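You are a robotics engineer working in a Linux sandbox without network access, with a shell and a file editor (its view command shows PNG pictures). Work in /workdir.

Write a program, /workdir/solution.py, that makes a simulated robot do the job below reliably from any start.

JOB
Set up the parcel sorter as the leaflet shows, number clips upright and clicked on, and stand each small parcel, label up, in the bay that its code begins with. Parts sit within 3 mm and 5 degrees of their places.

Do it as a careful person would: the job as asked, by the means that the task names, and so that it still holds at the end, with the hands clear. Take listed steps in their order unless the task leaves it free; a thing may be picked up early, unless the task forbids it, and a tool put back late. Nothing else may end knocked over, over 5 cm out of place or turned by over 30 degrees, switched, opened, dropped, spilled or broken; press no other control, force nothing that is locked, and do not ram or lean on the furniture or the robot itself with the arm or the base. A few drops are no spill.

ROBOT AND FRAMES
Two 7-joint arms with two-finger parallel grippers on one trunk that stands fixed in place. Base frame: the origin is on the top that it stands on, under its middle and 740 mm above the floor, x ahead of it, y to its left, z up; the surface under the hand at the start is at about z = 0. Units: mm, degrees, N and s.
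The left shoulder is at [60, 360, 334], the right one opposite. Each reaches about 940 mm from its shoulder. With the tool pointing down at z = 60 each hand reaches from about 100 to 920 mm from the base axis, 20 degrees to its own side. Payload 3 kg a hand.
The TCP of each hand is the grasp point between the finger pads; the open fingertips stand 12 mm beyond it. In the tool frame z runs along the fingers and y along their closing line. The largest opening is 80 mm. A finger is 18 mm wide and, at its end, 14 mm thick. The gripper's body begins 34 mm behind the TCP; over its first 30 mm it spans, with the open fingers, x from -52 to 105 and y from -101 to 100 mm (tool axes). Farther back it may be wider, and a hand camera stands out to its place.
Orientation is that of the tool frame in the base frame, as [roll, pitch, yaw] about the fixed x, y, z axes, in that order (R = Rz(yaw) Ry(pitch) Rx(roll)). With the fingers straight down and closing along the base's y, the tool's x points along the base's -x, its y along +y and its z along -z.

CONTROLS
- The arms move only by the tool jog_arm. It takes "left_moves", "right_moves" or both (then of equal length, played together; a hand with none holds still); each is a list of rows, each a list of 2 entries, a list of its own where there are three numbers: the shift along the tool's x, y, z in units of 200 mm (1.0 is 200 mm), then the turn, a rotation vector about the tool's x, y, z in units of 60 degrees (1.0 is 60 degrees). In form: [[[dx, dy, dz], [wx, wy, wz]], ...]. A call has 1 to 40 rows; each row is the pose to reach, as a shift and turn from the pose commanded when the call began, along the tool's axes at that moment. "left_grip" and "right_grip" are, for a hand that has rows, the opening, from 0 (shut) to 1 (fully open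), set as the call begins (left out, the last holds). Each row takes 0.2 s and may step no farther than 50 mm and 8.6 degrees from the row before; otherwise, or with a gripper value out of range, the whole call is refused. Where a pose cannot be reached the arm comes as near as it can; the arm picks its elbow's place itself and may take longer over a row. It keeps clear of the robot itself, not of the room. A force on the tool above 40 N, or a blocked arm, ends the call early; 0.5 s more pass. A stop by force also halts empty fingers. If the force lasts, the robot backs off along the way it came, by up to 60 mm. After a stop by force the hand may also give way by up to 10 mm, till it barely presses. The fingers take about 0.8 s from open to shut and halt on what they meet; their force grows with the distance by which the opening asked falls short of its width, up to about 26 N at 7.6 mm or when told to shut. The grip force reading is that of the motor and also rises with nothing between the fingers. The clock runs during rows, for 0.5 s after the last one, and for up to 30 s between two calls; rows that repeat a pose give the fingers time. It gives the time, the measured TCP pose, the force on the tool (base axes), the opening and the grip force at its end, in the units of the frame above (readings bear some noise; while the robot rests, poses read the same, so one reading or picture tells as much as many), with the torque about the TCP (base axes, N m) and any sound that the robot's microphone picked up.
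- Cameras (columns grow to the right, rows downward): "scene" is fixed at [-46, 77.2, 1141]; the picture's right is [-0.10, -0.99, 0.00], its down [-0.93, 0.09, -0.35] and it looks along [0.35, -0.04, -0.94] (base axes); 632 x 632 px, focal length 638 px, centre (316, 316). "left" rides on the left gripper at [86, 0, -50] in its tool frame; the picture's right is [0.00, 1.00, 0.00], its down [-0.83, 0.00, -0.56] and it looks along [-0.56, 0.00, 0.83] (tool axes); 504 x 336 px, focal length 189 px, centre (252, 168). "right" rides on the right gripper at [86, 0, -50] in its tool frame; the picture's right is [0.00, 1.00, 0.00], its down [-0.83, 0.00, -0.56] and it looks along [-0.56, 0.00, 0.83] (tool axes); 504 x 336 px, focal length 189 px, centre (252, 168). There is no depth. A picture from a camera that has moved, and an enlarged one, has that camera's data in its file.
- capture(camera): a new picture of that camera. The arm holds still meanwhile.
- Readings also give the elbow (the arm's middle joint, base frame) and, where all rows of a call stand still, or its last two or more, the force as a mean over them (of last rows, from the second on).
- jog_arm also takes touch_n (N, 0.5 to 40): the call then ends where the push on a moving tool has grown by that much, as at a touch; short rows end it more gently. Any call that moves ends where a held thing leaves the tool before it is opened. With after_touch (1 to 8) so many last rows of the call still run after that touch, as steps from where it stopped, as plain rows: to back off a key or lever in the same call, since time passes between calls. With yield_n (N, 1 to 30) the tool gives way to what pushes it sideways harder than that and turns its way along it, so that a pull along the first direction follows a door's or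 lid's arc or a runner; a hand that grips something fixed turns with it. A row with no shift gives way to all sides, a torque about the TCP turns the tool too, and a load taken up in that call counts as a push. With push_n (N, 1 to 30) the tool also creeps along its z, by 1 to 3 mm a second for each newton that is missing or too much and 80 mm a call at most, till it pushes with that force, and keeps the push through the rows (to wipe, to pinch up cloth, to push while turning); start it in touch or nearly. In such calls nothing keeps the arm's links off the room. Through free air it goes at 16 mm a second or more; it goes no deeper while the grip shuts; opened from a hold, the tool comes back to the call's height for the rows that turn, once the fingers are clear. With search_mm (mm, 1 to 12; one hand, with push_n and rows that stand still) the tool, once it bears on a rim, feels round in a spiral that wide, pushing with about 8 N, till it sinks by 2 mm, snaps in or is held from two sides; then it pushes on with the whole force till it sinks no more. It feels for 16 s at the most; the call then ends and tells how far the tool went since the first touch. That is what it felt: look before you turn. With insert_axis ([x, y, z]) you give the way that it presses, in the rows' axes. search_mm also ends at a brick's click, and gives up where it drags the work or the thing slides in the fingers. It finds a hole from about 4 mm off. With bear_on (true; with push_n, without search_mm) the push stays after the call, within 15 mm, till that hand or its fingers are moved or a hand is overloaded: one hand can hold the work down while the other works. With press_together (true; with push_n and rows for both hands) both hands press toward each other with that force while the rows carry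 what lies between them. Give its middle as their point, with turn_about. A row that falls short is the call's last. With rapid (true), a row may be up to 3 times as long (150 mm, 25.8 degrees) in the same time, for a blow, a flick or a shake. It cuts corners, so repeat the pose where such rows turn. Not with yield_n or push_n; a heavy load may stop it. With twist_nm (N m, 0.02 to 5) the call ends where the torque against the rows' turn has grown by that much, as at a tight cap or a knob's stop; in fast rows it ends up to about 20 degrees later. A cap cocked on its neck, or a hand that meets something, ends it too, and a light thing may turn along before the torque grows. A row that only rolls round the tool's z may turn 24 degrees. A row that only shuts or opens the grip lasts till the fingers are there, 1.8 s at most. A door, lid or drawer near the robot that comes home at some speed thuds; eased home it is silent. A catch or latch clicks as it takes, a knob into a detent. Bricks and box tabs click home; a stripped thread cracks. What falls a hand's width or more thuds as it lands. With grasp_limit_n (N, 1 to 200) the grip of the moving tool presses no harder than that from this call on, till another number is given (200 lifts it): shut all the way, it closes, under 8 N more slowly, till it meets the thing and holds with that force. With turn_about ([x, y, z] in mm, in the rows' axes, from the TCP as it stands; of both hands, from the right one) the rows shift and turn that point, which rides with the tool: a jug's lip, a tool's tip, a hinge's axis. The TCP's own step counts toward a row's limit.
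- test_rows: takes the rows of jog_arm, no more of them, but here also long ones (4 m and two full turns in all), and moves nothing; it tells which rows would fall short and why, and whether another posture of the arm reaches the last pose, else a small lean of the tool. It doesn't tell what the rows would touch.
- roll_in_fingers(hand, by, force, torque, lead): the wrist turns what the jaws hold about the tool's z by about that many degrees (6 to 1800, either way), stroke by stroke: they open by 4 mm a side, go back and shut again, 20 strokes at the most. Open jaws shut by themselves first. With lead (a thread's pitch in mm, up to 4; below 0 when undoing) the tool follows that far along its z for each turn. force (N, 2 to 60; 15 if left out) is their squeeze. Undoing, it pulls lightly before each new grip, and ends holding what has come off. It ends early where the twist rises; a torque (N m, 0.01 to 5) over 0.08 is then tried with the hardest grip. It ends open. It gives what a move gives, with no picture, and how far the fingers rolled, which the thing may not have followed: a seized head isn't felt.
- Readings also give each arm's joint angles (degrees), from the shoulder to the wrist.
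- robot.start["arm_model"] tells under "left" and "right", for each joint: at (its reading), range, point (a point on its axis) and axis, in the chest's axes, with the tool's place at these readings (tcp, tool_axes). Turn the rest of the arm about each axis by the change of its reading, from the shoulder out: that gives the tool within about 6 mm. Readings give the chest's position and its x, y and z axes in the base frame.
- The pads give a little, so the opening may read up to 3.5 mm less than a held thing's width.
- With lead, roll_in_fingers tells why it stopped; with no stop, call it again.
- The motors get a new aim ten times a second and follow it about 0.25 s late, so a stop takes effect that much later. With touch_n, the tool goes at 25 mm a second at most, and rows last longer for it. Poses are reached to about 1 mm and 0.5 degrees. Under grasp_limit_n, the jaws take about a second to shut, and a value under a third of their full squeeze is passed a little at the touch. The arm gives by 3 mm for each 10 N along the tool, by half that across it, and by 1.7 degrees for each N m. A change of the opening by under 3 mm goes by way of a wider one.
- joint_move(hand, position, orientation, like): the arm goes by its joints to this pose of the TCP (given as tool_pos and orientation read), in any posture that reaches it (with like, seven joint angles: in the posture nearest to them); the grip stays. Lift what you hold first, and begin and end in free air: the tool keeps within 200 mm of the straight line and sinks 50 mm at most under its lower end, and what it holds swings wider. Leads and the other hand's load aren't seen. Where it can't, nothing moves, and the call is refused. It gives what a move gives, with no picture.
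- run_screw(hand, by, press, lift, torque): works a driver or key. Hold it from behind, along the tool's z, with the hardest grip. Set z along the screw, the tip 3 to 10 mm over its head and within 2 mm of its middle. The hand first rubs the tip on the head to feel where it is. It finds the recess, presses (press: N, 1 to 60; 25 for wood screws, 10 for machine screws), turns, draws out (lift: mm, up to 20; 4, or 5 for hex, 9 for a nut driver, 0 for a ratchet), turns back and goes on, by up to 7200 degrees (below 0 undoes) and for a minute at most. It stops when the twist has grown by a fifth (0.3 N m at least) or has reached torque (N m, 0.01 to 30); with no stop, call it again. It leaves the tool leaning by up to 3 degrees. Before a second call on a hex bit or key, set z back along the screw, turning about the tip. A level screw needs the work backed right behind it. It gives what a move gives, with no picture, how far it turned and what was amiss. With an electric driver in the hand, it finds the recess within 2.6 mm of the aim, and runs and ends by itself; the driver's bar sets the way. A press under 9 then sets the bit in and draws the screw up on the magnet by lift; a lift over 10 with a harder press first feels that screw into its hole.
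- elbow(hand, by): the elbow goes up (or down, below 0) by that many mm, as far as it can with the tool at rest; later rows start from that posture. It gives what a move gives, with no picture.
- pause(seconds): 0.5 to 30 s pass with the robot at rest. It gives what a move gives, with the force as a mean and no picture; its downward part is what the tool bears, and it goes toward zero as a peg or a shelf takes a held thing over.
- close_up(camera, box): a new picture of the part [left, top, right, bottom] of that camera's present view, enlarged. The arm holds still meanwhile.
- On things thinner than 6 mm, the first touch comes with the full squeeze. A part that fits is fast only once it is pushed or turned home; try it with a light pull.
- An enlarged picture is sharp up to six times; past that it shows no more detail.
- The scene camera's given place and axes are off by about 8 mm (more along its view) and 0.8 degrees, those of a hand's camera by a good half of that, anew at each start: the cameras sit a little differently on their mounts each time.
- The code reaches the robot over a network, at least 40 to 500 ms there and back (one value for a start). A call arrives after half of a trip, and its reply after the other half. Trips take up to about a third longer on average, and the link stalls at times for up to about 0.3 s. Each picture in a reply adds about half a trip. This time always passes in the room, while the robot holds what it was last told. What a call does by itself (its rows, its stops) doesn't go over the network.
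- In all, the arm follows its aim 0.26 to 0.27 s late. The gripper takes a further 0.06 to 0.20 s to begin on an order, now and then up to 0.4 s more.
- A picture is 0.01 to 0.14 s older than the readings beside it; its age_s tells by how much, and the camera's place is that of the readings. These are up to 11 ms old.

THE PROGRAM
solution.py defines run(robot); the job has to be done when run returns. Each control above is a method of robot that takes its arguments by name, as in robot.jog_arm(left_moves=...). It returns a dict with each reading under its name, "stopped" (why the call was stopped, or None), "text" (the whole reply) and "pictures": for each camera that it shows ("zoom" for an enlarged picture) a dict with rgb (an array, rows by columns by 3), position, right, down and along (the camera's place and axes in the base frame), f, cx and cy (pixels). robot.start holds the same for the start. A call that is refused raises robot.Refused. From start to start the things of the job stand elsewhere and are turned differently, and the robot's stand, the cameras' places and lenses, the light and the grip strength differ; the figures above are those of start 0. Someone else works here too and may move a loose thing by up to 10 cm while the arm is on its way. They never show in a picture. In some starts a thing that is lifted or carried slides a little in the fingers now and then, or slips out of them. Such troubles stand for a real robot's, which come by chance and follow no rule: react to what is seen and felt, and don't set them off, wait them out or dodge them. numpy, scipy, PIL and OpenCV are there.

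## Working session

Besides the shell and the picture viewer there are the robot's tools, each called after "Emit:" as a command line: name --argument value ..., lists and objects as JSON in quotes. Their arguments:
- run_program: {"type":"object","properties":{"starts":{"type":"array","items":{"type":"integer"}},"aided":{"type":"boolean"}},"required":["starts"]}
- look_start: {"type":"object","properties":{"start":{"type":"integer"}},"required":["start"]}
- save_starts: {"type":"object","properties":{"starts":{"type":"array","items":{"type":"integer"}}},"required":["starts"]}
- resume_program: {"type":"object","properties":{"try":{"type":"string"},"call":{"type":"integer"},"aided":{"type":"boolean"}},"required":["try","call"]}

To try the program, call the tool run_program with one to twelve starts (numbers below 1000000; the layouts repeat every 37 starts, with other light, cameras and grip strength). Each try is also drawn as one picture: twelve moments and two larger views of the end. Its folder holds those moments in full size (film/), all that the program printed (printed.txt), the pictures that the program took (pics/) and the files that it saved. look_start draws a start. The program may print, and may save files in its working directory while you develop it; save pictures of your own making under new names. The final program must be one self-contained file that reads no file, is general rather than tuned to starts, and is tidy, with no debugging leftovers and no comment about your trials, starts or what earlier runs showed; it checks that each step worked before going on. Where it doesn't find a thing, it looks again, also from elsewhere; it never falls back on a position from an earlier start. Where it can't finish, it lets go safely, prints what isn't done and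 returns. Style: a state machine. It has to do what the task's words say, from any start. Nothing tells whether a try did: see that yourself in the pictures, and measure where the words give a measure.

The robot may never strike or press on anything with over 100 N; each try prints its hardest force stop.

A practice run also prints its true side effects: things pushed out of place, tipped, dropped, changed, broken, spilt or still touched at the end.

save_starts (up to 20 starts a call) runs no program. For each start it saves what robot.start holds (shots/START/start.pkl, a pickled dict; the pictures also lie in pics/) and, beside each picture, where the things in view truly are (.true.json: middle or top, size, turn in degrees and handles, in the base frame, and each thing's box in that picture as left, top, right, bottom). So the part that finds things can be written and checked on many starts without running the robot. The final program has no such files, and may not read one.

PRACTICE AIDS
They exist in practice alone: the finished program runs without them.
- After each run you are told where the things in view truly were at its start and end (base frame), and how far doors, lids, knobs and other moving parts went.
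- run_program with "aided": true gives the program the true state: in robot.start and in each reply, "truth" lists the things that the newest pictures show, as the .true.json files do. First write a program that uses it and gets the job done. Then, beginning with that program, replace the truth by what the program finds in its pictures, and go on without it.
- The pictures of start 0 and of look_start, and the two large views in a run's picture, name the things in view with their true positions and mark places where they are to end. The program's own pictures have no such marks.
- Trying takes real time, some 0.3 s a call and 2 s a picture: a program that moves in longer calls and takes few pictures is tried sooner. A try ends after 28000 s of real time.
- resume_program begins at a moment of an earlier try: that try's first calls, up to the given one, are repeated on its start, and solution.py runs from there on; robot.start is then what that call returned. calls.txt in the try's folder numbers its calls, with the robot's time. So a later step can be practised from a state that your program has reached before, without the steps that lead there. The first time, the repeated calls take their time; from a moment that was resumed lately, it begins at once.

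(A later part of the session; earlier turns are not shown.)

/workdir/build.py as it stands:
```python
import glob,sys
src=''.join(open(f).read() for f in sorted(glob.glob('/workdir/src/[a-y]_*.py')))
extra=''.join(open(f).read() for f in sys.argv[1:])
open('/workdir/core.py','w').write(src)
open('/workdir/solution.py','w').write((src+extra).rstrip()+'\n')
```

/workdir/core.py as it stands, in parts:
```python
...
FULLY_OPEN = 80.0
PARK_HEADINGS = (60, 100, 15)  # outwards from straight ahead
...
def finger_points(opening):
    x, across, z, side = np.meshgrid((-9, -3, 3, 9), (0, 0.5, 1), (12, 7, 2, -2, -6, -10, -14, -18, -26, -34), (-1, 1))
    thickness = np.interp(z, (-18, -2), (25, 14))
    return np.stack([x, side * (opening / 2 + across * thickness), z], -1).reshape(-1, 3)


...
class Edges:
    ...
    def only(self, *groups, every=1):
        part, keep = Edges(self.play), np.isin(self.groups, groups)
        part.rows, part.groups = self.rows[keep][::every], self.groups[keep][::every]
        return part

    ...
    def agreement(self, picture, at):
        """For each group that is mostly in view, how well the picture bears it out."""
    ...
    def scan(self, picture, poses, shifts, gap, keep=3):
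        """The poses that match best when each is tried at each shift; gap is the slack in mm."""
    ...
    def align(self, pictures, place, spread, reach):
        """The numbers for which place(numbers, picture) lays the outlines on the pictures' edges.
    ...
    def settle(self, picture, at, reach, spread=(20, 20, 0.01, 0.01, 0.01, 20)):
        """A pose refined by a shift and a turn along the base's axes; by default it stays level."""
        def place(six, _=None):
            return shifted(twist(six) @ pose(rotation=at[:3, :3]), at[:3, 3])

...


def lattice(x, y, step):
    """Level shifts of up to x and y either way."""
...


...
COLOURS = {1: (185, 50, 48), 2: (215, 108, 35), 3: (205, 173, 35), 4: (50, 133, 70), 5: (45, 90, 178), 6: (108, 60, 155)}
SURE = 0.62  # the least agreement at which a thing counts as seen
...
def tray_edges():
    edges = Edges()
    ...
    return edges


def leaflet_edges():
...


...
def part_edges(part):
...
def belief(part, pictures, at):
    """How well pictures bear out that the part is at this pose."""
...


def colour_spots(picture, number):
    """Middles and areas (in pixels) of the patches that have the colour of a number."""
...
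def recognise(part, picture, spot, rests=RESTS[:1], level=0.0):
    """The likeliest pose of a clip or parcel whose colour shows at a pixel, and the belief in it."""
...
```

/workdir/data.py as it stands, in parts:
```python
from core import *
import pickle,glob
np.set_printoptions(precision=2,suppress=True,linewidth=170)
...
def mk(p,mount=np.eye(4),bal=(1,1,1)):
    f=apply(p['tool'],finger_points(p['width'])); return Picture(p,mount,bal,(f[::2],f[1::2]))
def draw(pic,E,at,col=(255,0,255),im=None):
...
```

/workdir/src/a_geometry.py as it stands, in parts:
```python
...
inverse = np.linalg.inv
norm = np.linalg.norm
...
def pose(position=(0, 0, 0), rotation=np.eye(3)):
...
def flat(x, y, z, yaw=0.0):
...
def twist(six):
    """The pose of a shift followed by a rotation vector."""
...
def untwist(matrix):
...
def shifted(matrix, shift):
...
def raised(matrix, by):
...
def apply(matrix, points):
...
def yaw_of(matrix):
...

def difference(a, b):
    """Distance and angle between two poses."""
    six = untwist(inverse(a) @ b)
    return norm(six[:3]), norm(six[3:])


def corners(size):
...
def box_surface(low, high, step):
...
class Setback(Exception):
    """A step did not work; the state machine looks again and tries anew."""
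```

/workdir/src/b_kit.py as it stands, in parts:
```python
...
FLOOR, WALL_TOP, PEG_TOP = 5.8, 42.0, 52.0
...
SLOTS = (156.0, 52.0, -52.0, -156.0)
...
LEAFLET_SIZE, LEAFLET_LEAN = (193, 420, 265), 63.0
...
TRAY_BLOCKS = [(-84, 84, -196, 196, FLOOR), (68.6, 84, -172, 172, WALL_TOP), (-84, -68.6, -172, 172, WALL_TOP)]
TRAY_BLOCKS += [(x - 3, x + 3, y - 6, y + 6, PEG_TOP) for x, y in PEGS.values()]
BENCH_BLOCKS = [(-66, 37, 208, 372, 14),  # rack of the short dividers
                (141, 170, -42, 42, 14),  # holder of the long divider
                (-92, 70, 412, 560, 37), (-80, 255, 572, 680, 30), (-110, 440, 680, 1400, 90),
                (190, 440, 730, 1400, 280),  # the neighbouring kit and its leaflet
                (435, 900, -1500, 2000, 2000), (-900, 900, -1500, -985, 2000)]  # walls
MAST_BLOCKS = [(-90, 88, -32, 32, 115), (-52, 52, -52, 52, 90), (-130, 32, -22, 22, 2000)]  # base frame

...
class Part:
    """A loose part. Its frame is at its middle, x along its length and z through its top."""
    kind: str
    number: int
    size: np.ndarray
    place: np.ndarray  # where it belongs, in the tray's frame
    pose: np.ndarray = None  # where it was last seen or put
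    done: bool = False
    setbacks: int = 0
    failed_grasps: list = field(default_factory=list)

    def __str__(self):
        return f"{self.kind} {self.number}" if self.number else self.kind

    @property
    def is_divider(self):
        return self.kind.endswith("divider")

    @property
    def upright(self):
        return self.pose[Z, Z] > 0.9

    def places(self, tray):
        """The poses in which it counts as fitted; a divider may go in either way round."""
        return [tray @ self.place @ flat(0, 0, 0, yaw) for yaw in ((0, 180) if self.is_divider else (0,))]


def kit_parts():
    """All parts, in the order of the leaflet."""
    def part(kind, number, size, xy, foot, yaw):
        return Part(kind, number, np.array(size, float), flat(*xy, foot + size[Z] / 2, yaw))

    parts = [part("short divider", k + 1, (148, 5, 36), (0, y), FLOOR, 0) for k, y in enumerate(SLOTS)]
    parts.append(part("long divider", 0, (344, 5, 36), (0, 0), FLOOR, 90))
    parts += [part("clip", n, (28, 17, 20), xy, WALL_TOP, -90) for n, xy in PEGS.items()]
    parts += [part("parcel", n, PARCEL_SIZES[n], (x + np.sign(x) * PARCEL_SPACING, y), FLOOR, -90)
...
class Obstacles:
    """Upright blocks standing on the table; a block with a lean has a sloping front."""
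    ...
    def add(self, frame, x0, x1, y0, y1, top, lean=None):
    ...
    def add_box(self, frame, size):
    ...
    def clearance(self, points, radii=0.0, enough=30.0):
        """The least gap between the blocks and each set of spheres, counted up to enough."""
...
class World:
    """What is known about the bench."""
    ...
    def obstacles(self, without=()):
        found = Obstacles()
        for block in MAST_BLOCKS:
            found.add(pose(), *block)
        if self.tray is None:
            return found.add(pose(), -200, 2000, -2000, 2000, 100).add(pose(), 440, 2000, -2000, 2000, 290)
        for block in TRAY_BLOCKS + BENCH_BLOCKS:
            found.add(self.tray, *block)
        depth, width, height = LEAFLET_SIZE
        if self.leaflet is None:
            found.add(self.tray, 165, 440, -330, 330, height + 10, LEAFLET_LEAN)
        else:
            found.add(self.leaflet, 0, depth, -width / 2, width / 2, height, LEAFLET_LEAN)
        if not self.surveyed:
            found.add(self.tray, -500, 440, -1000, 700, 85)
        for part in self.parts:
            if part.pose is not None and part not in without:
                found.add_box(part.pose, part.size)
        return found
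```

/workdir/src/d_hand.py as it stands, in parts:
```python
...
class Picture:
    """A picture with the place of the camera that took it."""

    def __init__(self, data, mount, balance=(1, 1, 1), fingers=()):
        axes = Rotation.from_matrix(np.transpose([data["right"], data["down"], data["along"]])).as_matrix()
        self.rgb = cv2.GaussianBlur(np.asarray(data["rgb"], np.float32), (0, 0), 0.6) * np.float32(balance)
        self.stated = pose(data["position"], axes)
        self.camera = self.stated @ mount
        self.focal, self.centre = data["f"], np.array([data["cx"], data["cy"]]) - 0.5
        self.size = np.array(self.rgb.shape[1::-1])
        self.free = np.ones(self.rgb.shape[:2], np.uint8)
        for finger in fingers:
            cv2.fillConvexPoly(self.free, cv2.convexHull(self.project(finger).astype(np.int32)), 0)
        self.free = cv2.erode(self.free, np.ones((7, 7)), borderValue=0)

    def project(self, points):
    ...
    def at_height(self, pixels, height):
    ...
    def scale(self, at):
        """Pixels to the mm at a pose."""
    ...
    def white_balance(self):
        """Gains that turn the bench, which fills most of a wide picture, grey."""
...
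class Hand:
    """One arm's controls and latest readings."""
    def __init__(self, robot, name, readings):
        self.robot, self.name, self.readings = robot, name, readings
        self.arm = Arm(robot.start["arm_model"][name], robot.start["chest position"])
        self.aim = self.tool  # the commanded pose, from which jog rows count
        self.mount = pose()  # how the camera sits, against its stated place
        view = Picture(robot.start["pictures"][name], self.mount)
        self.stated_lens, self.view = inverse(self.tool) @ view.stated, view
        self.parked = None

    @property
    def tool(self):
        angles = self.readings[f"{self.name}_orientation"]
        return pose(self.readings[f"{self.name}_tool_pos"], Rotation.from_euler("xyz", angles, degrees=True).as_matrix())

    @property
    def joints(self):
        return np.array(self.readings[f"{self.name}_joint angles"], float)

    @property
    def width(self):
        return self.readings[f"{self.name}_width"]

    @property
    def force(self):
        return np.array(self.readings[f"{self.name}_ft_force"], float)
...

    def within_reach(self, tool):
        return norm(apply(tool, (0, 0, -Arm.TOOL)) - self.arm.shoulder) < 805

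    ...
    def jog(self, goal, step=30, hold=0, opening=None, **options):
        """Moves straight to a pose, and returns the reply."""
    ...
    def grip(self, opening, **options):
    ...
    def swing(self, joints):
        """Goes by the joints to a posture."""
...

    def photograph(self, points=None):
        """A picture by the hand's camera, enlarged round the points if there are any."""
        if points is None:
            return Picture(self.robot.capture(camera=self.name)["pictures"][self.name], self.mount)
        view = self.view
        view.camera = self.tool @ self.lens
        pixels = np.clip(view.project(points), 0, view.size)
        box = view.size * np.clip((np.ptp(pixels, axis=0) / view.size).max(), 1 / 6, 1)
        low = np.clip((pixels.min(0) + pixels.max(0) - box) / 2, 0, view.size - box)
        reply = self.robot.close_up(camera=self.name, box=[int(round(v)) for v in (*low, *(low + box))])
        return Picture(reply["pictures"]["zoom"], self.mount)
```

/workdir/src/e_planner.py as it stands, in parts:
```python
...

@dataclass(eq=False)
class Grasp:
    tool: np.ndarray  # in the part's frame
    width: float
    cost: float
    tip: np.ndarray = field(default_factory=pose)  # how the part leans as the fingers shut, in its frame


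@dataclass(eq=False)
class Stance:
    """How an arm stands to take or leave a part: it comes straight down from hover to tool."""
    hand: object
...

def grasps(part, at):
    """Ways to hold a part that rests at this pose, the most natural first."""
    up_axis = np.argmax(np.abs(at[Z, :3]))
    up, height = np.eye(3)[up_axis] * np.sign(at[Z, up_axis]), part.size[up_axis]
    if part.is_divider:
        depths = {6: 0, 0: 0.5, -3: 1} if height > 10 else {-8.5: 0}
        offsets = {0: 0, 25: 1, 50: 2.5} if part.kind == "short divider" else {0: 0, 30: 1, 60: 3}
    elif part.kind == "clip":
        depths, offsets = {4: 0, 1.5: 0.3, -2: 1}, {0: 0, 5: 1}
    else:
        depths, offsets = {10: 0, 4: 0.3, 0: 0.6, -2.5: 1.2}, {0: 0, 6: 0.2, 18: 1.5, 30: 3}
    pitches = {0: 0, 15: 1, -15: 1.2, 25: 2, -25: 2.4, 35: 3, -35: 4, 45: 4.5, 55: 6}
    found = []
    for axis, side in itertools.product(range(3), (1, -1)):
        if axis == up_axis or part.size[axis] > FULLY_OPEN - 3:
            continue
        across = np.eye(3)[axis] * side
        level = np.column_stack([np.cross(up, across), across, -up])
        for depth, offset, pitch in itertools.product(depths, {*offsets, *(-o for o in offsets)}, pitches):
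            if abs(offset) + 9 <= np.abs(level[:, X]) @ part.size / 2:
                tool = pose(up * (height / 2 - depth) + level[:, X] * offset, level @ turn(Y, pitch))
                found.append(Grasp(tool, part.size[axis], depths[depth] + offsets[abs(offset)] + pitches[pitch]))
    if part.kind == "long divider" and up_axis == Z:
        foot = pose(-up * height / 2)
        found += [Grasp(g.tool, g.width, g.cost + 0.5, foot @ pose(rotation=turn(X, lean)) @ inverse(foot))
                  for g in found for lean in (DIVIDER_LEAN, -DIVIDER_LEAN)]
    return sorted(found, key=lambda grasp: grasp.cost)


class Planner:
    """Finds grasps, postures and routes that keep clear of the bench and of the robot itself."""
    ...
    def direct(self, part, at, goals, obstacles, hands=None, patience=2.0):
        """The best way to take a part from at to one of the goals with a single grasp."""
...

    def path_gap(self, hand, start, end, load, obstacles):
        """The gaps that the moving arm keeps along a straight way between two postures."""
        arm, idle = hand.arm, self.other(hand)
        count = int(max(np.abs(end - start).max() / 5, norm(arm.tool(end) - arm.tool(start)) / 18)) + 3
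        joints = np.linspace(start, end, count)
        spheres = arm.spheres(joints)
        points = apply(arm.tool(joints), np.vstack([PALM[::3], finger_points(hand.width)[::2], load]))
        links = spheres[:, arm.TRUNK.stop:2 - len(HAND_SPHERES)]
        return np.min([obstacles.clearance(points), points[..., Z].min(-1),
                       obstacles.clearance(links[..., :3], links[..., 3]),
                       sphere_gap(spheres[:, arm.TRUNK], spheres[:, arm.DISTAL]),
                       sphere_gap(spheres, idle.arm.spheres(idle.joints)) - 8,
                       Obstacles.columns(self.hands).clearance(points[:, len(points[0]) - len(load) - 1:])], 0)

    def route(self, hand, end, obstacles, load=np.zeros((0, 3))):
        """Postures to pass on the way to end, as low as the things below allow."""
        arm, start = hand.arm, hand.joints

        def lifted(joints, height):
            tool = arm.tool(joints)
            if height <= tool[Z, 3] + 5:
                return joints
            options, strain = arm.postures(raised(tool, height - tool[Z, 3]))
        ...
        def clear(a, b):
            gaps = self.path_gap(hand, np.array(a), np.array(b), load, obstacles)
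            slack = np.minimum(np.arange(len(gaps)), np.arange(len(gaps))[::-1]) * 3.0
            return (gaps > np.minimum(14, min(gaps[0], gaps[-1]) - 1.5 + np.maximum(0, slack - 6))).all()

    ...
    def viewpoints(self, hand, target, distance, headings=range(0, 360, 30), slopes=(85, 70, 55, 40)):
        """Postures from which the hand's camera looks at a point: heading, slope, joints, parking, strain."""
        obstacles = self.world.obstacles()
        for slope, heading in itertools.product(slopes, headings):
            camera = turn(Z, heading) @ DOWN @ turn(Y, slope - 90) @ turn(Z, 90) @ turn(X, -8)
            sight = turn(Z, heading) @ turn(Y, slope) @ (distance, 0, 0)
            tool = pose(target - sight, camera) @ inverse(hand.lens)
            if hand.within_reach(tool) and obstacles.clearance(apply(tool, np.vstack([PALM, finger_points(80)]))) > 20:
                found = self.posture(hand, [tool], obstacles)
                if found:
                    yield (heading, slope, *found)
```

View /workdir/v/a.png

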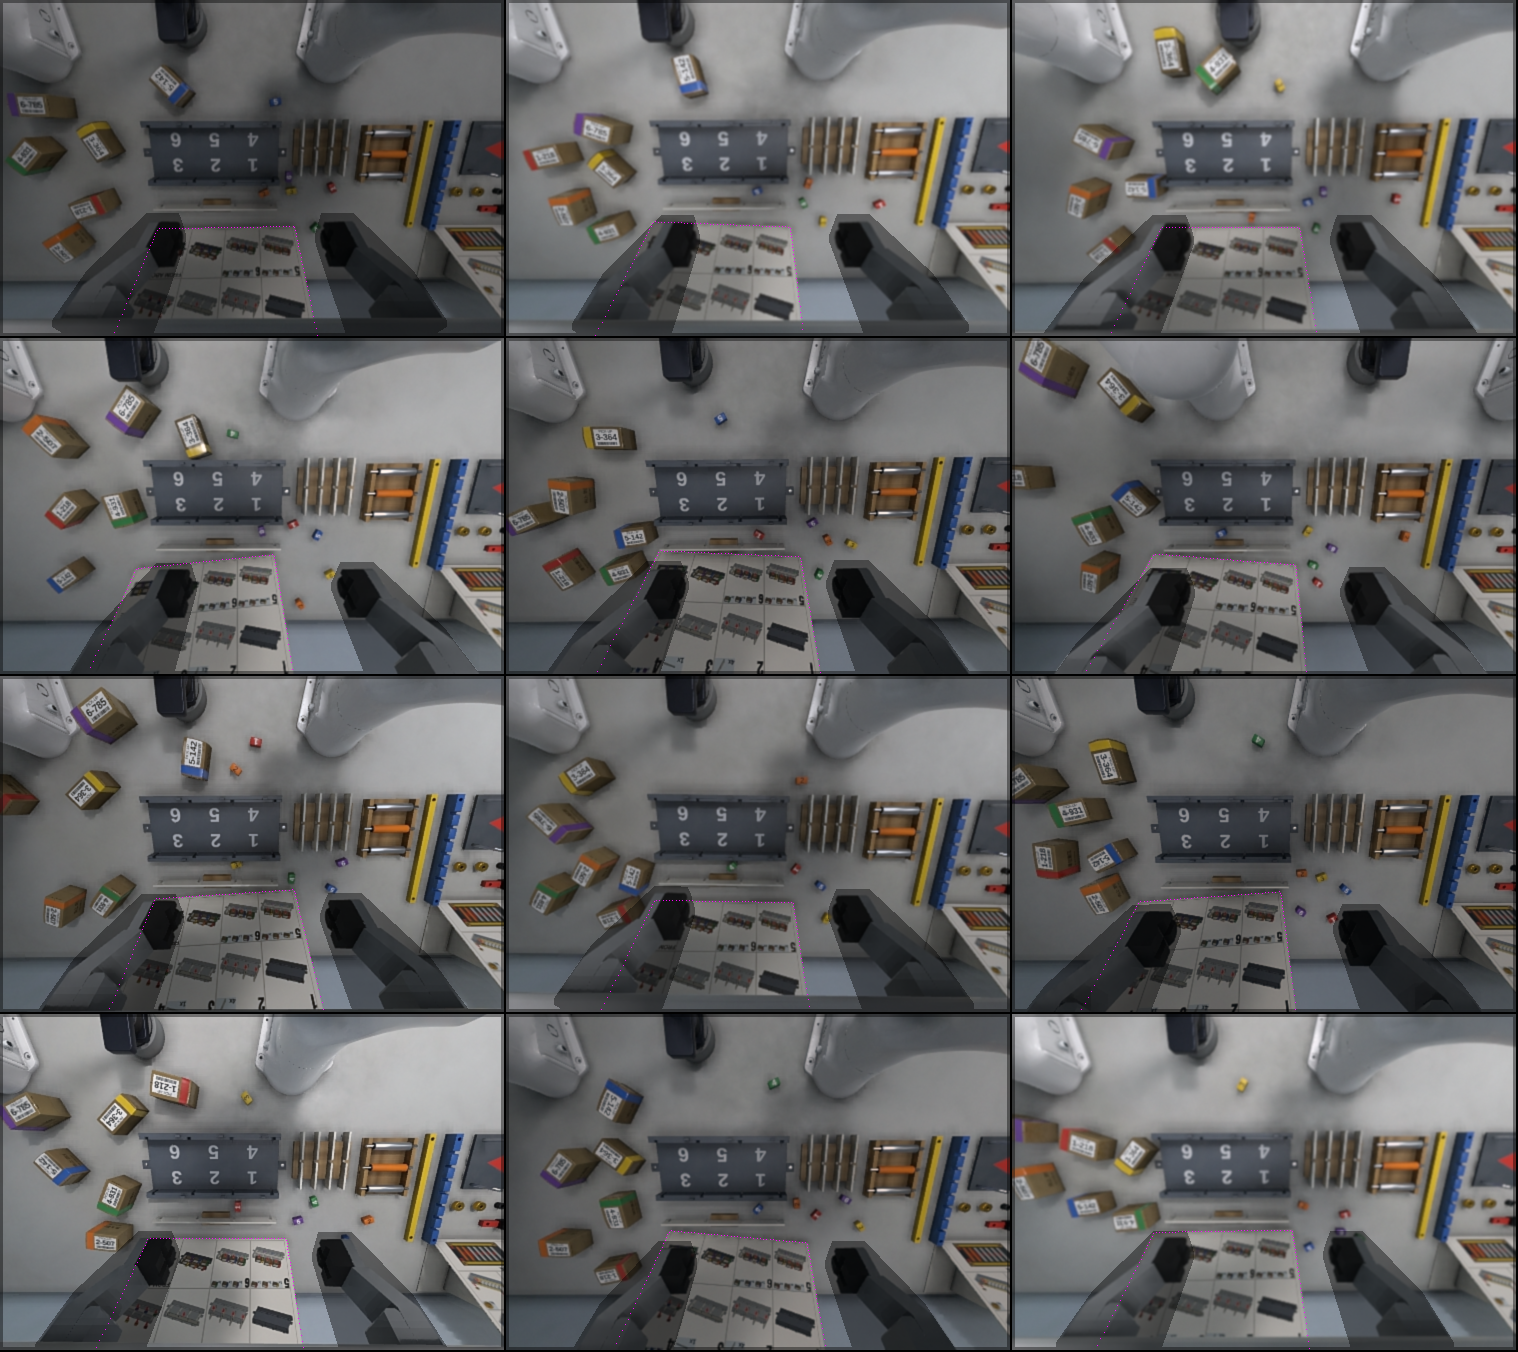

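```bash
cd /workdir && python - <<'EOF'
s=open('src/d_hand.py').read()
s=s.replace('''        self.mount = pose()  # how the camera sits, against its stated place
        view = Picture(robot.start["pictures"][name], self.mount)
        self.stated_lens, self.view = inverse(self.tool) @ view.stated, view
        self.parked = None
''','''        self.mount = pose()  # how the camera sits, against its stated place
        self.view = Picture(robot.start["pictures"][name], self.mount)
        self.stated_lens, self.balance = inverse(self.tool) @ self.view.stated, self.view.white_balance()
        self.parked = None  # its heading, while it waits out of the way
        self.part, self.held = None, None  # what it holds, and that part's pose in the tool's frame
''')
s=s.replace('''    def within_reach(self''','''    @property
    def load(self):
        """Points on the held part, in the tool's frame."""
        if self.part is None:
            return np.zeros((0, 3))
        return apply(self.held, box_surface(-self.part.size / 2, self.part.size / 2, 22))

    def within_reach(self''')
old=s[s.index('    def photograph'):]
s=s.replace(old,'''    def photograph(self, points=None):
        """A picture by the hand's camera, enlarged round the points if there are any."""
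        if points is None:
            data = self.robot.capture(camera=self.name)["pictures"][self.name]
        else:
            view = self.view
            view.camera = self.tool @ self.lens
            pixels = np.clip(view.project(points), 0, view.size)
            box = view.size * np.clip((np.ptp(pixels, axis=0) / view.size).max(), 1 / 6, 1)
            low = np.clip((pixels.min(0) + pixels.max(0) - box) / 2, 0, view.size - box)
            data = self.robot.close_up(camera=self.name, box=[int(round(v)) for v in (*low, *(low + box))])["pictures"]["zoom"]
        fingers = apply(self.tool, finger_points(self.width))
        return Picture(data, self, (fingers[::2], fingers[1::2]))


''')
s=s.replace('''    def __init__(self, data, mount, balance=(1, 1, 1), fingers=()):''','''    def __init__(self, data, hand, fingers=()):''')
s=s.replace("* np.float32(balance)","* np.float32(hand.balance)").replace('''        self.stated = pose(data["position"], axes)
        self.camera = self.stated @ mount
''','''        self.hand, self.stated = hand, pose(data["position"], axes)
        self.camera = self.stated @ hand.mount
''')
s=s.replace('''        self.view = Picture(robot.start["pictures"][name], self.mount)
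        self.stated_lens, self.balance = inverse(self.tool) @ self.view.stated, self.view.white_balance()
''','''        self.balance = np.ones(3)  # gains that undo the camera's colour cast
        self.view = Picture(robot.start["pictures"][name], self)
        self.stated_lens = inverse(self.tool) @ self.view.stated
''')
open('src/d_hand.py','w').write(s)
s=open('src/e_planner.py').read()
s=s.replace("def path_gap(self, hand, start, end, load, obstacles):","def path_gap(self, hand, start, end, obstacles):").replace("arm, idle = hand.arm, self.other(hand)\n        count","arm, idle, load = hand.arm, self.other(hand), hand.load\n        count")
s=s.replace("def route(self, hand, end, obstacles, load=np.zeros((0, 3))):","def route(self, hand, end, obstacles):").replace("np.array(b), load, obstacles)","np.array(b), obstacles)")
s=s.replace('''                    yield (heading, slope, *found)''','''                    yield Viewpoint(hand, heading, slope, *found)''').replace('''looks at a point: heading, slope, joints, parking, strain."""''','''looks at a point."""''')
s=s.replace('''def grasps(part''','''@dataclass(eq=False)
class Viewpoint:
    hand: object
    heading: float
    slope: float
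    joints: np.ndarray
    park: float
    strain: float


def grasps(part''')
open('src/e_planner.py','w').write(s)
s=open('src/a_geometry.py').read()
s=s.replace('''def difference(a, b):''','''def angle_between(a, b):
    return abs((a - b + 180) % 360 - 180)


def difference(a, b):''')
open('src/a_geometry.py','w').write(s)
s=open('src/b_kit.py').read()
s=s.replace('''    pose: np.ndarray = None''','''    stored: np.ndarray = None  # where its holder is, in the tray's frame
    pose: np.ndarray = None''')
s=s.replace('''    def part(kind, number, size, xy, foot, yaw):
        return Part(kind, number, np.array(size, float), flat(*xy, foot + size[Z] / 2, yaw))

    parts = [part("short divider", k + 1, (148, 5, 36), (0, y), FLOOR, 0) for k, y in enumerate(SLOTS)]
    parts.append(part("long divider", 0, (344, 5, 36), (0, 0), FLOOR, 90))
''','''    def part(kind, number, size, xy, foot, yaw, stored=None):
        return Part(kind, number, np.array(size, float), flat(*xy, foot + size[Z] / 2, yaw), stored)

    parts = [part("short divider", k + 1, (148, 5, 36), (0, y), FLOOR, 0, flat(-15, 233 + 38 * k, 22))
             for k, y in enumerate(SLOTS)]
    parts.append(part("long divider", 0, (344, 5, 36), (0, 0), FLOOR, 90, flat(155, 0, 22, 90)))
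''')
s=s.replace('''BENCH_BLOCKS = [(-66, 37, 208, 372, 14),  # rack of the short dividers
                (141, 170, -42, 42, 14),  # holder of the long divider
                (-92, 70, 412, 560, 37), (-80, 255, 572, 680, 30), (-110, 440, 680, 1400, 90),
                (190, 440, 730, 1400, 280),  # the neighbouring kit and its leaflet
                (435, 900, -1500, 2000, 2000), (-900, 900, -1500, -985, 2000)]  # walls
''','''HOLDER_BLOCKS = [(-66, 37, 208, 372, 14), (141, 170, -42, 42, 14)]
OTHER_KIT_BLOCKS = [(-92, 70, 412, 560, 37), (-80, 255, 572, 680, 30), (-110, 440, 680, 1400, 90),
                    (190, 440, 730, 1400, 280)]
WALL_BLOCKS = [(435, 900, -1500, 2000, 2000), (-900, 900, -1500, -985, 2000)]
''')
s=s.replace("for block in TRAY_BLOCKS + BENCH_BLOCKS:","for block in TRAY_BLOCKS + HOLDER_BLOCKS + OTHER_KIT_BLOCKS + WALL_BLOCKS:")
s=s.replace("found.add(self.leaflet, 0, depth,","found.add(self.leaflet, -3, depth,")
open('src/b_kit.py','w').write(s)
s=open('data.py').read()
s=s.replace("return Picture(p,mount,bal,(f[::2],f[1::2]))","return Picture(p,types.SimpleNamespace(mount=mount,balance=bal),(f[::2],f[1::2]))").replace("import pickle,glob","import pickle,glob,types")
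open('data.py','w').write(s)
EOF
cat > src/h_mover.py <<'EOF'
# ---------------------------------------------------------------------------- moving about

class Mover:
    """Takes the arms from place to place."""

    def __init__(self, planner):
        self.planner, self.world, self.hands = planner, planner.world, planner.hands

    def travel(self, hand, joints):
        """Goes to a posture if there is a clear way, and tells whether there was."""
        way = self.planner.route(hand, joints, self.world.obstacles(without=[hand.part]))
        for stop in way or ():
            hand.swing(stop)
        return way is not None

    def park(self, hand, heading):
        if hand.parked == heading:
            return
        if not self.travel(hand, hand.arm.park(heading)):
            other = self.planner.other(hand)
            if not (any(self.travel(other, other.arm.park(h)) for h in PARK_HEADINGS)
                    and self.travel(hand, hand.arm.park(heading))):
                raise Setback(f"there is no clear way to park the {hand.name} arm")
        hand.parked = heading

    def go(self, stand):
        """Takes up a stance or a viewpoint."""
        self.park(self.planner.other(stand.hand), stand.park)
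        if not self.travel(stand.hand, stand.joints):
            raise Setback(f"there is no clear way for the {stand.hand.name} arm")

    def visit(self, viewpoints, cost):
        """Goes to the cheapest viewpoint that can be reached, and returns it, or None."""
        for viewpoint in sorted(viewpoints, key=cost)[:3]:
            try:
                self.go(viewpoint)
                return viewpoint
            except Setback:
                continue
        return None

    def overlook(self, target, distance, heading=0, slope=85):
        """Brings either hand's camera to look at a point; returns that hand, or None."""
        headings = heading + np.array([0, 30, -30, 60, -60, 120, -120, 180])
        viewpoints = [v for hand in self.hands for v in self.planner.viewpoints(hand, target, distance, headings)]
        viewpoint = self.visit(viewpoints, lambda v: v.strain + abs(v.slope - slope) / 8
                               + angle_between(v.heading, heading) / 60 + 0.5 * (v.hand.parked is not None))
        return viewpoint and viewpoint.hand


EOF
cat > src/i_eyes.py <<'EOF'
# ---------------------------------------------------------------------------- looking

# Places to look at for loose parts, in the tray's frame; the likeliest come first.
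ZONES = [(120, 370), (-30, 100), (0, -430), (-30, -170), (260, -380), (260, 330), (-150, 420), (-100, -680),
         (200, -680), (-220, -200), (-220, 150), (120, 0)]


class Eyes:
    """Finds things with the hands' cameras and notes them in the world."""

    def __init__(self, mover):
        self.mover, self.planner, self.world, self.hands = mover, mover.planner, mover.world, mover.hands
        self.tray_pictures = []

    def wide_picture(self, hand):
        picture = hand.photograph()
        gains = picture.white_balance()
        picture.rgb *= np.float32(gains)
        hand.balance = hand.balance * gains
        return picture

    def find_tray(self):
        edges = tray_edges()
        for y, heading in ((-145, 0), (200, 0), (-450, 0), (-145, 60), (200, -60), (-450, 60)):
            hand = self.mover.overlook(np.array([300, y, 0]), 560, heading)
            if hand is None:
                continue
            picture = self.wide_picture(hand)
            poses = [flat(300, y, 0, yaw) for yaw in ((-4, 0, 4) if heading == 0 else range(-20, 21, 4))]
            for at in edges.only(*edges.groups, every=2).scan(picture, poses, lattice(110, 420, 4), 3.2, keep=1):
                at = edges.settle(picture, at, 8)
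                if sum(score > SURE for score in edges.agreement(picture, at).values()) >= 5:
                    self.world.tray = at
                    self.tray_pictures.append(picture)
                    return
        raise Setback("the tray is not to be seen")

    def photograph_tray(self, hand):
        """Takes pictures of the tray's digits from three sides."""
        tray, headings = self.world.tray, []
        for y, distances in ((0, (420, 520)), (-60, (240, 330, 420, 520)), (60, (240, 330, 420, 520))):
            for distance in distances:
                viewpoint = self.mover.visit(
                    self.planner.viewpoints(hand, apply(tray, (0, y, 0)), distance),
                    lambda v: v.strain + (85 - v.slope) / 15 - min([100] + [angle_between(v.heading, h) for h in headings]) / 12)
                if viewpoint:
                    if not headings:
                        self.tray_pictures.append(self.wide_picture(hand))
                    self.tray_pictures.append(hand.photograph(apply(tray, corners((120, 260, 12)))))
                    headings.append(viewpoint.heading)
                    break

    def calibrate(self):
        """Works out how the cameras sit on their mounts, and where exactly the tray is."""
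        edges, start = tray_edges(), self.world.tray

        def unpack(numbers):
            mounts = {hand: twist(numbers[3 + 6 * k:9 + 6 * k]) for k, hand in enumerate(self.hands)}
            return start @ flat(numbers[0], numbers[1], 0, numbers[2]), mounts

        def place(numbers, picture):
            tray, mounts = unpack(numbers)
            return picture.camera @ inverse(picture.stated @ mounts[picture.hand]) @ tray

        numbers = edges.align(self.tray_pictures, place, (20, 20, 2) + (4, 4, 5, 0.5, 0.5, 0.5) * 2, 14)
        scores = [s for p in self.tray_pictures for s in edges.agreement(p, place(numbers, p)).values()]
        if np.median(scores) < 0.85:
            raise Setback("the pictures of the tray do not agree")
        self.world.tray, mounts = unpack(numbers)
        for hand in self.hands:
            hand.mount = mounts[hand]

    def find_leaflet(self):
        edges, expected = leaflet_edges(), self.world.tray @ flat(215, 0, 0)
        for heading in (0, 50, -50):
            hand = self.mover.overlook(expected[:3, 3], 520, heading, slope=70)
            if hand is None:
                continue
            picture = self.wide_picture(hand)
            poses = [expected @ flat(0, 0, 0, yaw) for yaw in range(-14, 15, 2)]
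            fits = [edges.settle(picture, at, 6) for at in edges.scan(picture, poses, lattice(50, 110, 4), 3.5)]
            scores = [edges.agreement(picture, at).get("sheet", 0) for at in fits]
            if max(scores, default=0) > 0.7:
                self.world.leaflet = fits[np.argmax(scores)]
                return

    def find_stored(self, hand, parts):
        """Looks for dividers in their holders."""
        expected = [self.world.tray @ part.stored for part in parts]
        picture = hand.photograph(np.vstack([apply(at, corners(part.size + 50)) for at, part in zip(expected, parts)]))
        for part, near in zip(parts, expected):
            edges = part_edges(part)
            poses = [near @ flat(0, 0, 0, yaw) for yaw in (-2, 0, 2)]
            for at in edges.scan(picture, poses, lattice(16, 16, 2), 2, keep=1):
                at = edges.settle(picture, at, 3)
                if belief(part, [picture], at) > SURE:
                    part.pose = at

    def explained(self, picture, pixel):
        """Whether a pixel shows a known part, the leaflet, the other kit or a wall."""
        world, known = self.world, Obstacles()
        for block in OTHER_KIT_BLOCKS + WALL_BLOCKS:
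            known.add(world.tray, *block)
        for part in world.parts:
            if part.pose is not None and not part.is_divider:
                known.add_box(part.pose, part.size)
        if world.leaflet is not None:
            depth, width, height = LEAFLET_SIZE
            known.add(world.leaflet, 10, depth, 10 - width / 2, width / 2 - 10, height, LEAFLET_LEAN)
        sight = np.array([picture.at_height(pixel, height) for height in range(12, 280, 6)])
        return known.clearance(sight) < 1

    def search(self, hand):
        """Looks for all missing clips and parcels from where the hand is."""
        wide = self.wide_picture(hand)
        for number in COLOURS:
            for pixel, area in sorted(colour_spots(wide, number), key=lambda spot: -spot[1]):
                missing = [p for p in self.world.parts if p.pose is None and p.number == number and not p.is_divider]
                middle = wide.at_height(pixel, 35)
                area /= wide.scale(pose(middle)) ** 2
                if not missing or not 130 < area < 9000 or self.explained(wide, pixel):
                    continue
                zoom = hand.photograph(middle + corners((150, 150, 30)))
                self.identify(zoom, zoom.project(middle), missing)

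    def identify(self, zoom, pixel, parts):
        spots = [spot for spot in colour_spots(zoom, parts[0].number) if norm(spot[0] - pixel) < 50]
        if spots:
            pixel = max(spots, key=lambda spot: spot[1])[0]
        for part in parts:
            at, score = recognise(part, zoom, pixel)
            if score > SURE and "digit" in part_edges(part).agreement(zoom, at):
                part.pose = at
                return

    def survey(self, wanted):
        """Looks round the bench until the wanted parts are found."""
        world = self.world
        for heading, zone in itertools.product((0, 70, -70), ZONES):
            if all(part.pose is not None for part in wanted):
                return
            hand = self.mover.overlook(apply(world.tray, (*zone, 0)), 520 if heading == 0 else 380, heading)
            if hand is None:
                continue
            for kind in ("short divider", "long divider"):
                parts = [part for part in world.parts if part.kind == kind and part.pose is None]
                if parts and norm(parts[0].stored[:2, 3] - zone) < 230:
                    self.find_stored(hand, parts)
            self.search(hand)

    def confirm(self, hand, part, at):
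        """The part's pose, if the hand's camera shows it close to the expected one; else None."""
        picture = hand.photograph(apply(at, corners(part.size + 16)))
        at = part_edges(part).settle(picture, at, 5)
        return at if belief(part, [picture], at) > SURE else None

    def held_pose(self, hand):
        """Where the held part sits in the tool's frame, or None if the picture does not tell."""
        part, tool, edges = hand.part, hand.tool, part_edges(hand.part)
        picture = hand.photograph(apply(tool @ hand.held, corners(part.size + 16)))

        def place(six, _=None):
            return tool @ twist(six) @ hand.held

        at = place(edges.align([picture], place, (5, 0.7, 5, 1, 8, 1), 5))
        return inverse(tool) @ at if belief(part, [picture], at) > SURE else None


EOF
cat > src/j_skills.py <<'EOF'
# ---------------------------------------------------------------------------- handling parts

class Skills:
    """Takes and fits parts, checking each step."""

    def __init__(self, eyes):
        self.eyes, self.mover, self.world = eyes, eyes.mover, eyes.world

    def check_hold(self, hand, width):
        if not width - 5 < hand.width < width + 2.5:
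            raise Setback(f"{hand.part} is not in the fingers as it should be")

    def take(self, transfer):
        part, grasp, stance = transfer.part, transfer.grasp, transfer.pick
        hand = stance.hand
        if hand.width < FULLY_OPEN - 2:
            hand.grip(FULLY_OPEN)
        self.mover.go(stance)
        expected, part.pose = part.pose, self.eyes.confirm(hand, part, part.pose)
        if part.pose is None or max(difference(part.pose, expected)) > 5:
            raise Setback(f"{part} is not where it was")
        tool = part.pose @ grasp.tip @ grasp.tool
        hover = shifted(tool, stance.hover[:3, 3] - stance.tool[:3, 3])
        hand.jog(hover, hold=3, opening=stance.opening)
        if hand.jog(tool, step=5, touch_n=5)["stopped"]:
            hand.jog(hover)
            raise Setback(f"the fingers met something on their way to {part}")
        hand.grip(0)
        hand.part, hand.held = part, inverse(grasp.tool)
        self.check_hold(hand, grasp.width)
        hand.jog(hover, step=12)
        self.check_hold(hand, grasp.width)

    def put(self, transfer):
        part, stance, goal = transfer.part, transfer.put, transfer.goal
        hand = stance.hand
        self.mover.go(stance)
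        self.check_hold(hand, transfer.grasp.width)
        held = self.eyes.held_pose(hand)
        if held is not None:
            hand.held = held
        tool = goal @ inverse(hand.held)
        if part.kind == "clip" and transfer.final:
            self.click_on(hand, tool)
        else:
            self.lower(hand, tool, 42 if transfer.final else 10)
        hand.grip(stance.opening, hold=2)
        hand.part, part.pose = None, goal
        hand.jog(raised(hand.aim, stance.hover[Z, 3] - stance.tool[Z, 3]), step=12)
        hand.grip(FULLY_OPEN)
        part.pose = self.eyes.confirm(hand, part, goal)
        if part.pose is None:
            raise Setback(f"{part} is not where it was put")

    def lower(self, hand, tool, height):
        """Lowers the held part until it rests at its place, feeling for the way in."""
        for dx, dy in ((0, 0), (1, 0), (-1, 0), (0, 1), (0, -1), (2, 0), (-2, 0)):
            aim = tool @ pose((dx, dy, 0))
            hand.jog(raised(aim, height), step=15)
            hand.jog(raised(aim, -3), step=4, touch_n=6)
            if hand.tool[Z, 3] < tool[Z, 3] + 2:
                return
        raise Setback(f"{hand.part} does not go into its place")

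    def click_on(self, hand, tool):
        for dx, dy in ((0, 0), (1.5, 0), (-1.5, 0), (0, 1.5), (0, -1.5)):
            aim = tool @ pose((dx, dy, 0))
            hand.jog(raised(aim, 15), step=15)
            reply = hand.jog(raised(aim, -4), step=1.5, touch_n=22)
            if "snap" in str(reply.get("heard")):
                hand.jog(raised(hand.aim, 3))
                return
        raise Setback(f"{hand.part} does not click on")


EOF
cat > src/k_job.py <<'EOF'
# ---------------------------------------------------------------------------- the job

class Job:
    """The state machine. Each state is a method that returns the next state."""

    def __init__(self, robot):
        readings = dict(robot.start)
        self.hands = [Hand(robot, name, readings) for name in ("left", "right")]
        self.world = World()
        self.planner = Planner(self.world, self.hands)
        self.mover = Mover(self.planner)
        self.eyes = Eyes(self.mover)
        self.skills = Skills(self.eyes)
        self.part, self.transfer = None, None

    def run(self):
        state = self.raise_hands
        while state:
            try:
                state = state()
            except Setback as setback:
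                print(f"Setback: {setback}.")
                state = self.recover

    def raise_hands(self):
        for hand in self.hands:
            hand.jog(raised(hand.aim, max(1, 380 - hand.aim[Z, 3])), step=45)
        return self.find_tray

    def find_tray(self):
        self.eyes.find_tray()
        return self.calibrate

    def calibrate(self):
        for hand in sorted(self.hands, key=lambda hand: hand.parked is not None):
            self.eyes.photograph_tray(hand)
        self.eyes.calibrate()
        return self.survey

    def survey(self):
        self.eyes.find_leaflet()
        self.eyes.survey(self.world.parts)
        self.world.surveyed = True
        return self.choose_part

    def choose_part(self):
        self.part = next((part for part in self.world.parts if not part.done and part.setbacks < 3), None)
        if self.part is None:
            return self.finish
        return self.find_part if self.part.pose is None else self.plan

    def find_part(self):
        self.eyes.survey([self.part])
        if self.part.pose is None:
            self.part.setbacks += 3
            raise Setback(f"{self.part} is not to be seen")
        return self.plan

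    def plan(self):
        part = self.part
        self.transfer = self.planner.direct(part, part.pose, part.places(self.world.tray), self.world.obstacles([part]))
        if self.transfer is None:
            part.setbacks += 3
            raise Setback(f"there is no way to move {part}")
        return self.take

    def take(self):
        self.skills.take(self.transfer)
        return self.put

    def put(self):
        self.skills.put(self.transfer)
        self.part.done = True
        return self.choose_part

    def recover(self):
        if self.part is None:
            return None
        self.part.setbacks += 1
        for hand in self.hands:
            if hand.part is not None:
                hand.part.pose, hand.part = None, None
                hand.grip(hand.width + 10)
                hand.jog(raised(hand.aim, 60))
                hand.grip(FULLY_OPEN)
        return self.choose_part

    def finish(self):
        for hand in self.hands:
            self.mover.park(hand, 60)
        for part in self.world.parts:
            if not part.done:
                print(f"Not done: {part}.")
        return None


def run(robot):
    Job(robot).run()
EOF
cat > dev_log.py <<'EOF'


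import pickle,time,traceback
_run=run
def run(robot):
    np.set_printoptions(precision=1,suppress=True,linewidth=200)
    out=open('trace.txt','w'); pics=[]; S=dict(n=0,t=0,truth=None); worlds=[]
    def say(*a): print(*a,file=out,flush=True)
    class Spy:
        Refused=robot.Refused; start=robot.start
        def __getattr__(s,n):
            def f(**k):
                S['n']+=1
                try: r=getattr(robot,n)(**k)
                except robot.Refused as e: say('  #%d %s REFUSED %s'%(S['n'],n,e)); raise
                S['t']=r.get('t',S['t'])
                if n in('capture','close_up'):
                    h=[x for x in job.hands if x.name==k['camera']][0]
                    d=dict(list(r['pictures'].values())[0]); d['rgb']=cv2.imencode('.png',d['rgb'])[1]
                    d.update(hand=h.name,tool=h.tool,truth=r.get('truth'),width=h.width,mount=h.mount,balance=h.balance,held=h.held,part=str(h.part),call=S['n']); pics.append(d); S['truth']=r.get('truth')
                    say('  #%d pic%d %s'%(S['n'],len(pics)-1,n))
                elif n!='test_rows':
                    h=k.get('hand') or('left' if 'left_moves' in k else 'right')
                    say('  #%d t%.0f %s %s'%(S['n'],S['t'],n[:5],h[0]),np.array(r[h+'_tool_pos']),'w',r[h+'_width'],'F',np.array(r[h+'_ft_force']),{a:b for a,b in k.items() if a not in('hand','position','orientation','like') and 'moves' not in a} or '',r['stopped'] or '',r.get('heard') or '')
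                return r
            return f
    job=Job(Spy())
    def show(v):
        if isinstance(v,np.ndarray) and v.shape==(4,4): return 'P%s%s'%(v[:3,3],Rotation.from_matrix(v[:3,:3]).as_euler('xyz',degrees=True))
        if isinstance(v,Transfer): return 'T(%s %s grasp %s cost %.1f pick %.1f open %.0f put %.1f open %.0f goal %s)'%(v.part,v.pick.hand.name,show(v.grasp.tool),v.grasp.cost,v.pick.cost,v.pick.opening,v.put.cost,v.put.opening,show(v.goal))
        if isinstance(v,Hand): return v.name
        if isinstance(v,(Part,float,int,str,bool)) or v is None: return str(v)
        return ''
    def wrap(o,n):
        f=getattr(o,n)
        def g(*a,**k):
            t=time.process_time()
            try: r=f(*a,**k)
            except Setback as e:
                say(n,'SETBACK',e); raise
            say(n,*[show(x) for x in a],'->',show(r),'cpu%.1f'%(time.process_time()-t))
            if n=='held_pose' and r is not None: say('    slide',untwist(r@inverse(a[0].held)))
            if n in('confirm','held_pose') and S['truth']:
                p=(a[2] if r is None else r) if n=='confirm' else a[0].tool@(a[0].held if r is None else r)
                t=min(S['truth'],key=lambda t:norm(t['centre']-p[:3,3]) if 'centre' in t else 1e9); say('    truth',t['name'],t['centre'],t.get('yaw'),t.get('tilt'),'err',p[:3,3]-t['centre'])
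            if n in('survey','calibrate') :
                W=job.world; say('    tray',show(W.tray),'leaflet',show(W.leaflet),*[untwist(h.mount) for h in job.hands])
                if n=='survey': say('    '+'; '.join('%s %s'%(p,'?' if p.pose is None else np.r_[p.pose[:3,3],yaw_of(p.pose)].round()) for p in W.parts)); worlds.append((W.tray,W.leaflet,[p.pose for p in W.parts]))
            return r
        setattr(o,n,g)
    for o,names in((job.eyes,'find_tray calibrate find_leaflet survey confirm held_pose relocate'),(job.planner,'direct plan'),(job.skills,'take put'),(job,'find_part recover')):
        for n in names.split():
            if hasattr(o,n): wrap(o,n)
    if hasattr(job.planner,'plan'): del job.planner.direct
    try: job.run()
    except Exception: say(traceback.format_exc()); print(traceback.format_exc())
    print('calls',S['n'],'pics',len(pics),'t',S['t'])
    pickle.dump(dict(pics=pics,worlds=worlds,start={k:v for k,v in robot.start.items() if k!='pictures'}),open('log.pkl','wb'))
EOF
python build.py dev_log.py && python -c "import solution"
```

```text
(no output)
```

Emit:
run_program --starts '[123,124]' --aided true

```text
start 123: the program ran to its end; ended at 1545 s after 780 calls; force stops 0; side effects: none; picture: runs/013_start123/film.png
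truly, at the start (base frame, mm): short divider middle [296.0, 452.0, 22.0], turned 0.0 degrees; short divider middle [296.0, 414.0, 22.0], turned 0.0 degrees; short divider middle [296.0, 376.0, 22.0], turned 0.0 degrees; short divider middle [296.0, 338.0, 22.0], turned 0.0 degrees; long divider middle [466.0, 105.0, 22.0], turned -90.0 degrees; small parcel middle [375.0, -145.0, 31.0], turned 165.0 degrees; small parcel middle [467.0, -263.0, 36.0], turned -117.0 degrees; small parcel middle [107.0, -131.0, 28.0], turned -164.0 degrees; small parcel middle [414.0, -431.0, 34.0], turned -57.0 degrees; small parcel middle [264.0, -158.0, 29.0], turned 63.0 degrees; small parcel middle [207.0, -268.0, 38.0], turned 10.0 degrees; number clip middle [459.0, 317.0, 10.0], turned 154.0 degrees; number clip middle [497.0, 550.0, 10.0], turned -104.0 degrees; number clip middle [172.0, 38.0, 10.0], turned -156.0 degrees; number clip middle [416.0, 236.0, 10.0], turned -119.0 degrees; number clip middle [514.0, 364.0, 10.0], turned 17.0 degrees
truly, at the end (base frame, mm): short divider middle [277.0, 490.0, 15.0], turned 0.0 degrees; short divider middle [295.0, 402.0, 19.0], turned -3.0 degrees; short divider middle [297.0, 120.0, 9.0], turned -92.0 degrees; short divider middle [312.0, 263.0, 24.0], turned 180.0 degrees; long divider middle [311.0, 113.0, 34.0], turned -90.0 degrees; small parcel middle [349.0, 206.0, 37.0], turned -90.0 degrees; small parcel middle [351.0, 103.0, 42.0], turned -91.0 degrees; small parcel middle [348.0, 0.0, 34.0], turned -90.0 degrees; small parcel middle [276.0, 215.0, 43.0], turned -90.0 degrees; small parcel middle [270.0, 102.0, 39.0], turned -91.0 degrees; small parcel middle [276.0, 0.0, 44.0], turned -90.0 degrees; number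 clip middle [388.0, 238.0, 52.0], turned -90.0 degrees; number clip middle [388.0, 133.0, 52.0], turned -90.0 degrees; number clip middle [87.0, 201.0, 10.0], turned 24.0 degrees; number clip middle [174.0, 36.0, 10.0], turned -156.0 degrees; number clip middle [416.0, 236.0, 10.0], turned -119.0 degrees
Setback: short divider 2 does not go into its place.
Setback: short divider 2 is not to be seen.
Setback: the left arm cannot go that way (it found no way there; nothing moved).
Setback: the left arm cannot go that way (it found no way there; nothing moved).
Setback: the left arm cannot go that way (it found no way there; nothing moved).
Setback: short divider 4 is not where it was.
Setback: the left arm cannot go that way (it found no way there; nothing moved).
Setback: short divider 4 is not to be seen.
Setback: long divider does not go into its place.
Setback: long divider is not to be seen.
Setback: there is no way to move clip 3.
Setback: the left arm cannot go that way (it found no way there; nothing moved).
Setback: the left arm cannot go that way (it found no way there; nothing moved).
Setback: the left arm cannot go that way (it found no way there; nothing moved).
Setback: there is no way to move clip 5.
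Setback: parcel 1 does not go into its place.
Setback: parcel 1 is not where it was.
Setback: parcel 1 is not where it was.
Setback: parcel 4 does not go into its place.
Setback: parcel 4 is not where it was.
Setback: parcel 4 is not where it was.
Setback: parcel 5 does not go into its place.
Setback: parcel 5 is not where it was.
Setback: parcel 5 is not where it was.
Not done: short divider 2.
Not done: short divider 3.
Not done: short divider 4.
Not done: long divider.
Not done: clip 3.
Not done: clip 4.
Not done: clip 5.
Not done: parcel 1.
Not done: parcel 4.
Not done: parcel 5.
calls 780 pics 267 t 1544.5

start 124: the program ran to its end; ended at 1482 s after 778 calls; force stops 0; side effects: none; picture: runs/013_start124/film.png
truly, at the start (base frame, mm): short divider middle [296.0, 202.0, 22.0], turned 0.0 degrees; short divider middle [296.0, 164.0, 22.0], turned 0.0 degrees; short divider middle [296.0, 126.0, 22.0], turned 0.0 degrees; short divider middle [296.0, 88.0, 22.0], turned 0.0 degrees; long divider middle [466.0, -145.0, 22.0], turned -90.0 degrees; small parcel middle [305.0, -584.0, 31.0], turned 117.0 degrees; small parcel middle [430.0, -392.0, 36.0], turned 105.0 degrees; small parcel middle [245.0, -418.0, 34.0], turned -97.0 degrees; small parcel middle [410.0, -572.0, 29.0], turned -117.0 degrees; small parcel middle [536.0, -440.0, 38.0], turned -4.0 degrees; number clip middle [476.0, 64.0, 10.0], turned -169.0 degrees; number clip middle [416.0, 142.0, 10.0], turned 104.0 degrees; number clip middle [127.0, 39.0, 10.0], turned 25.0 degrees; number clip middle [415.0, -154.0, 10.0], turned 27.0 degrees; number clip middle [121.0, 92.0, 10.0], turned 99.0 degrees; number clip middle [462.0, 171.0, 10.0], turned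 125.0 degrees
truly, at the end (base frame, mm): short divider middle [317.0, -303.0, 42.0], turned 0.0 degrees; short divider middle [305.0, -196.0, 42.0], turned 178.0 degrees; short divider middle [312.0, -92.0, 24.0], turned 0.0 degrees; short divider middle [314.0, 13.0, 42.0], turned -180.0 degrees; long divider middle [466.0, -145.0, 22.0], turned -90.0 degrees; small parcel middle [348.0, -38.0, 37.0], turned -90.0 degrees; small parcel middle [349.0, -143.0, 42.0], turned -91.0 degrees; small parcel middle [348.0, -246.0, 45.0], turned -88.0 degrees; small parcel middle [245.0, -418.0, 34.0], turned -97.0 degrees; small parcel middle [274.0, -143.0, 35.0], turned -91.0 degrees; small parcel middle [543.0, -445.0, 38.0], turned -5.0 degrees; number clip middle [388.0, -12.0, 52.0], turned -90.0 degrees; number clip middle [333.0, -277.0, 15.0], turned -3.0 degrees; number clip middle [388.0, -222.0, 52.0], turned -91.0 degrees; number clip middle [415.0, -154.0, 10.0], turned 27.0 degrees; number clip middle [121.0, 92.0, 10.0], turned 99.0 degrees
Setback: short divider 1 does not go into its place.
Setback: short divider 1 is not to be seen.
Setback: short divider 3 does not go into its place.
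Setback: short divider 3 is not to be seen.
Setback: short divider 4 does not go into its place.
Setback: short divider 4 is not to be seen.
Setback: there is no way to move long divider.
Setback: the right arm cannot go that way (it found no way there; nothing moved).
Setback: clip 2 is not to be seen.
Setback: there is no way to move clip 4.
Setback: there is no way to move clip 5.
Setback: parcel 1 is not where it was.
Setback: parcel 3 does not go into its place.
Setback: parcel 3 is not where it was.
Setback: parcel 3 is not where it was.
Setback: the right arm cannot go that way (it found no way there; nothing moved).
Setback: the right arm cannot go that way (it found no way there; nothing moved).
Setback: the right arm cannot go that way (it found no way there; nothing moved).
Setback: there is no clear way for the right arm.
Setback: there is no clear way for the right arm.
Setback: there is no clear way for the right arm.
Not done: short divider 1.
Not done: short divider 3.
Not done: short divider 4.
Not done: long divider.
Not done: clip 2.
Not done: clip 4.
Not done: clip 5.
Not done: parcel 3.
Not done: parcel 4.
Not done: parcel 6.
calls 778 pics 308 t 1482.2
```

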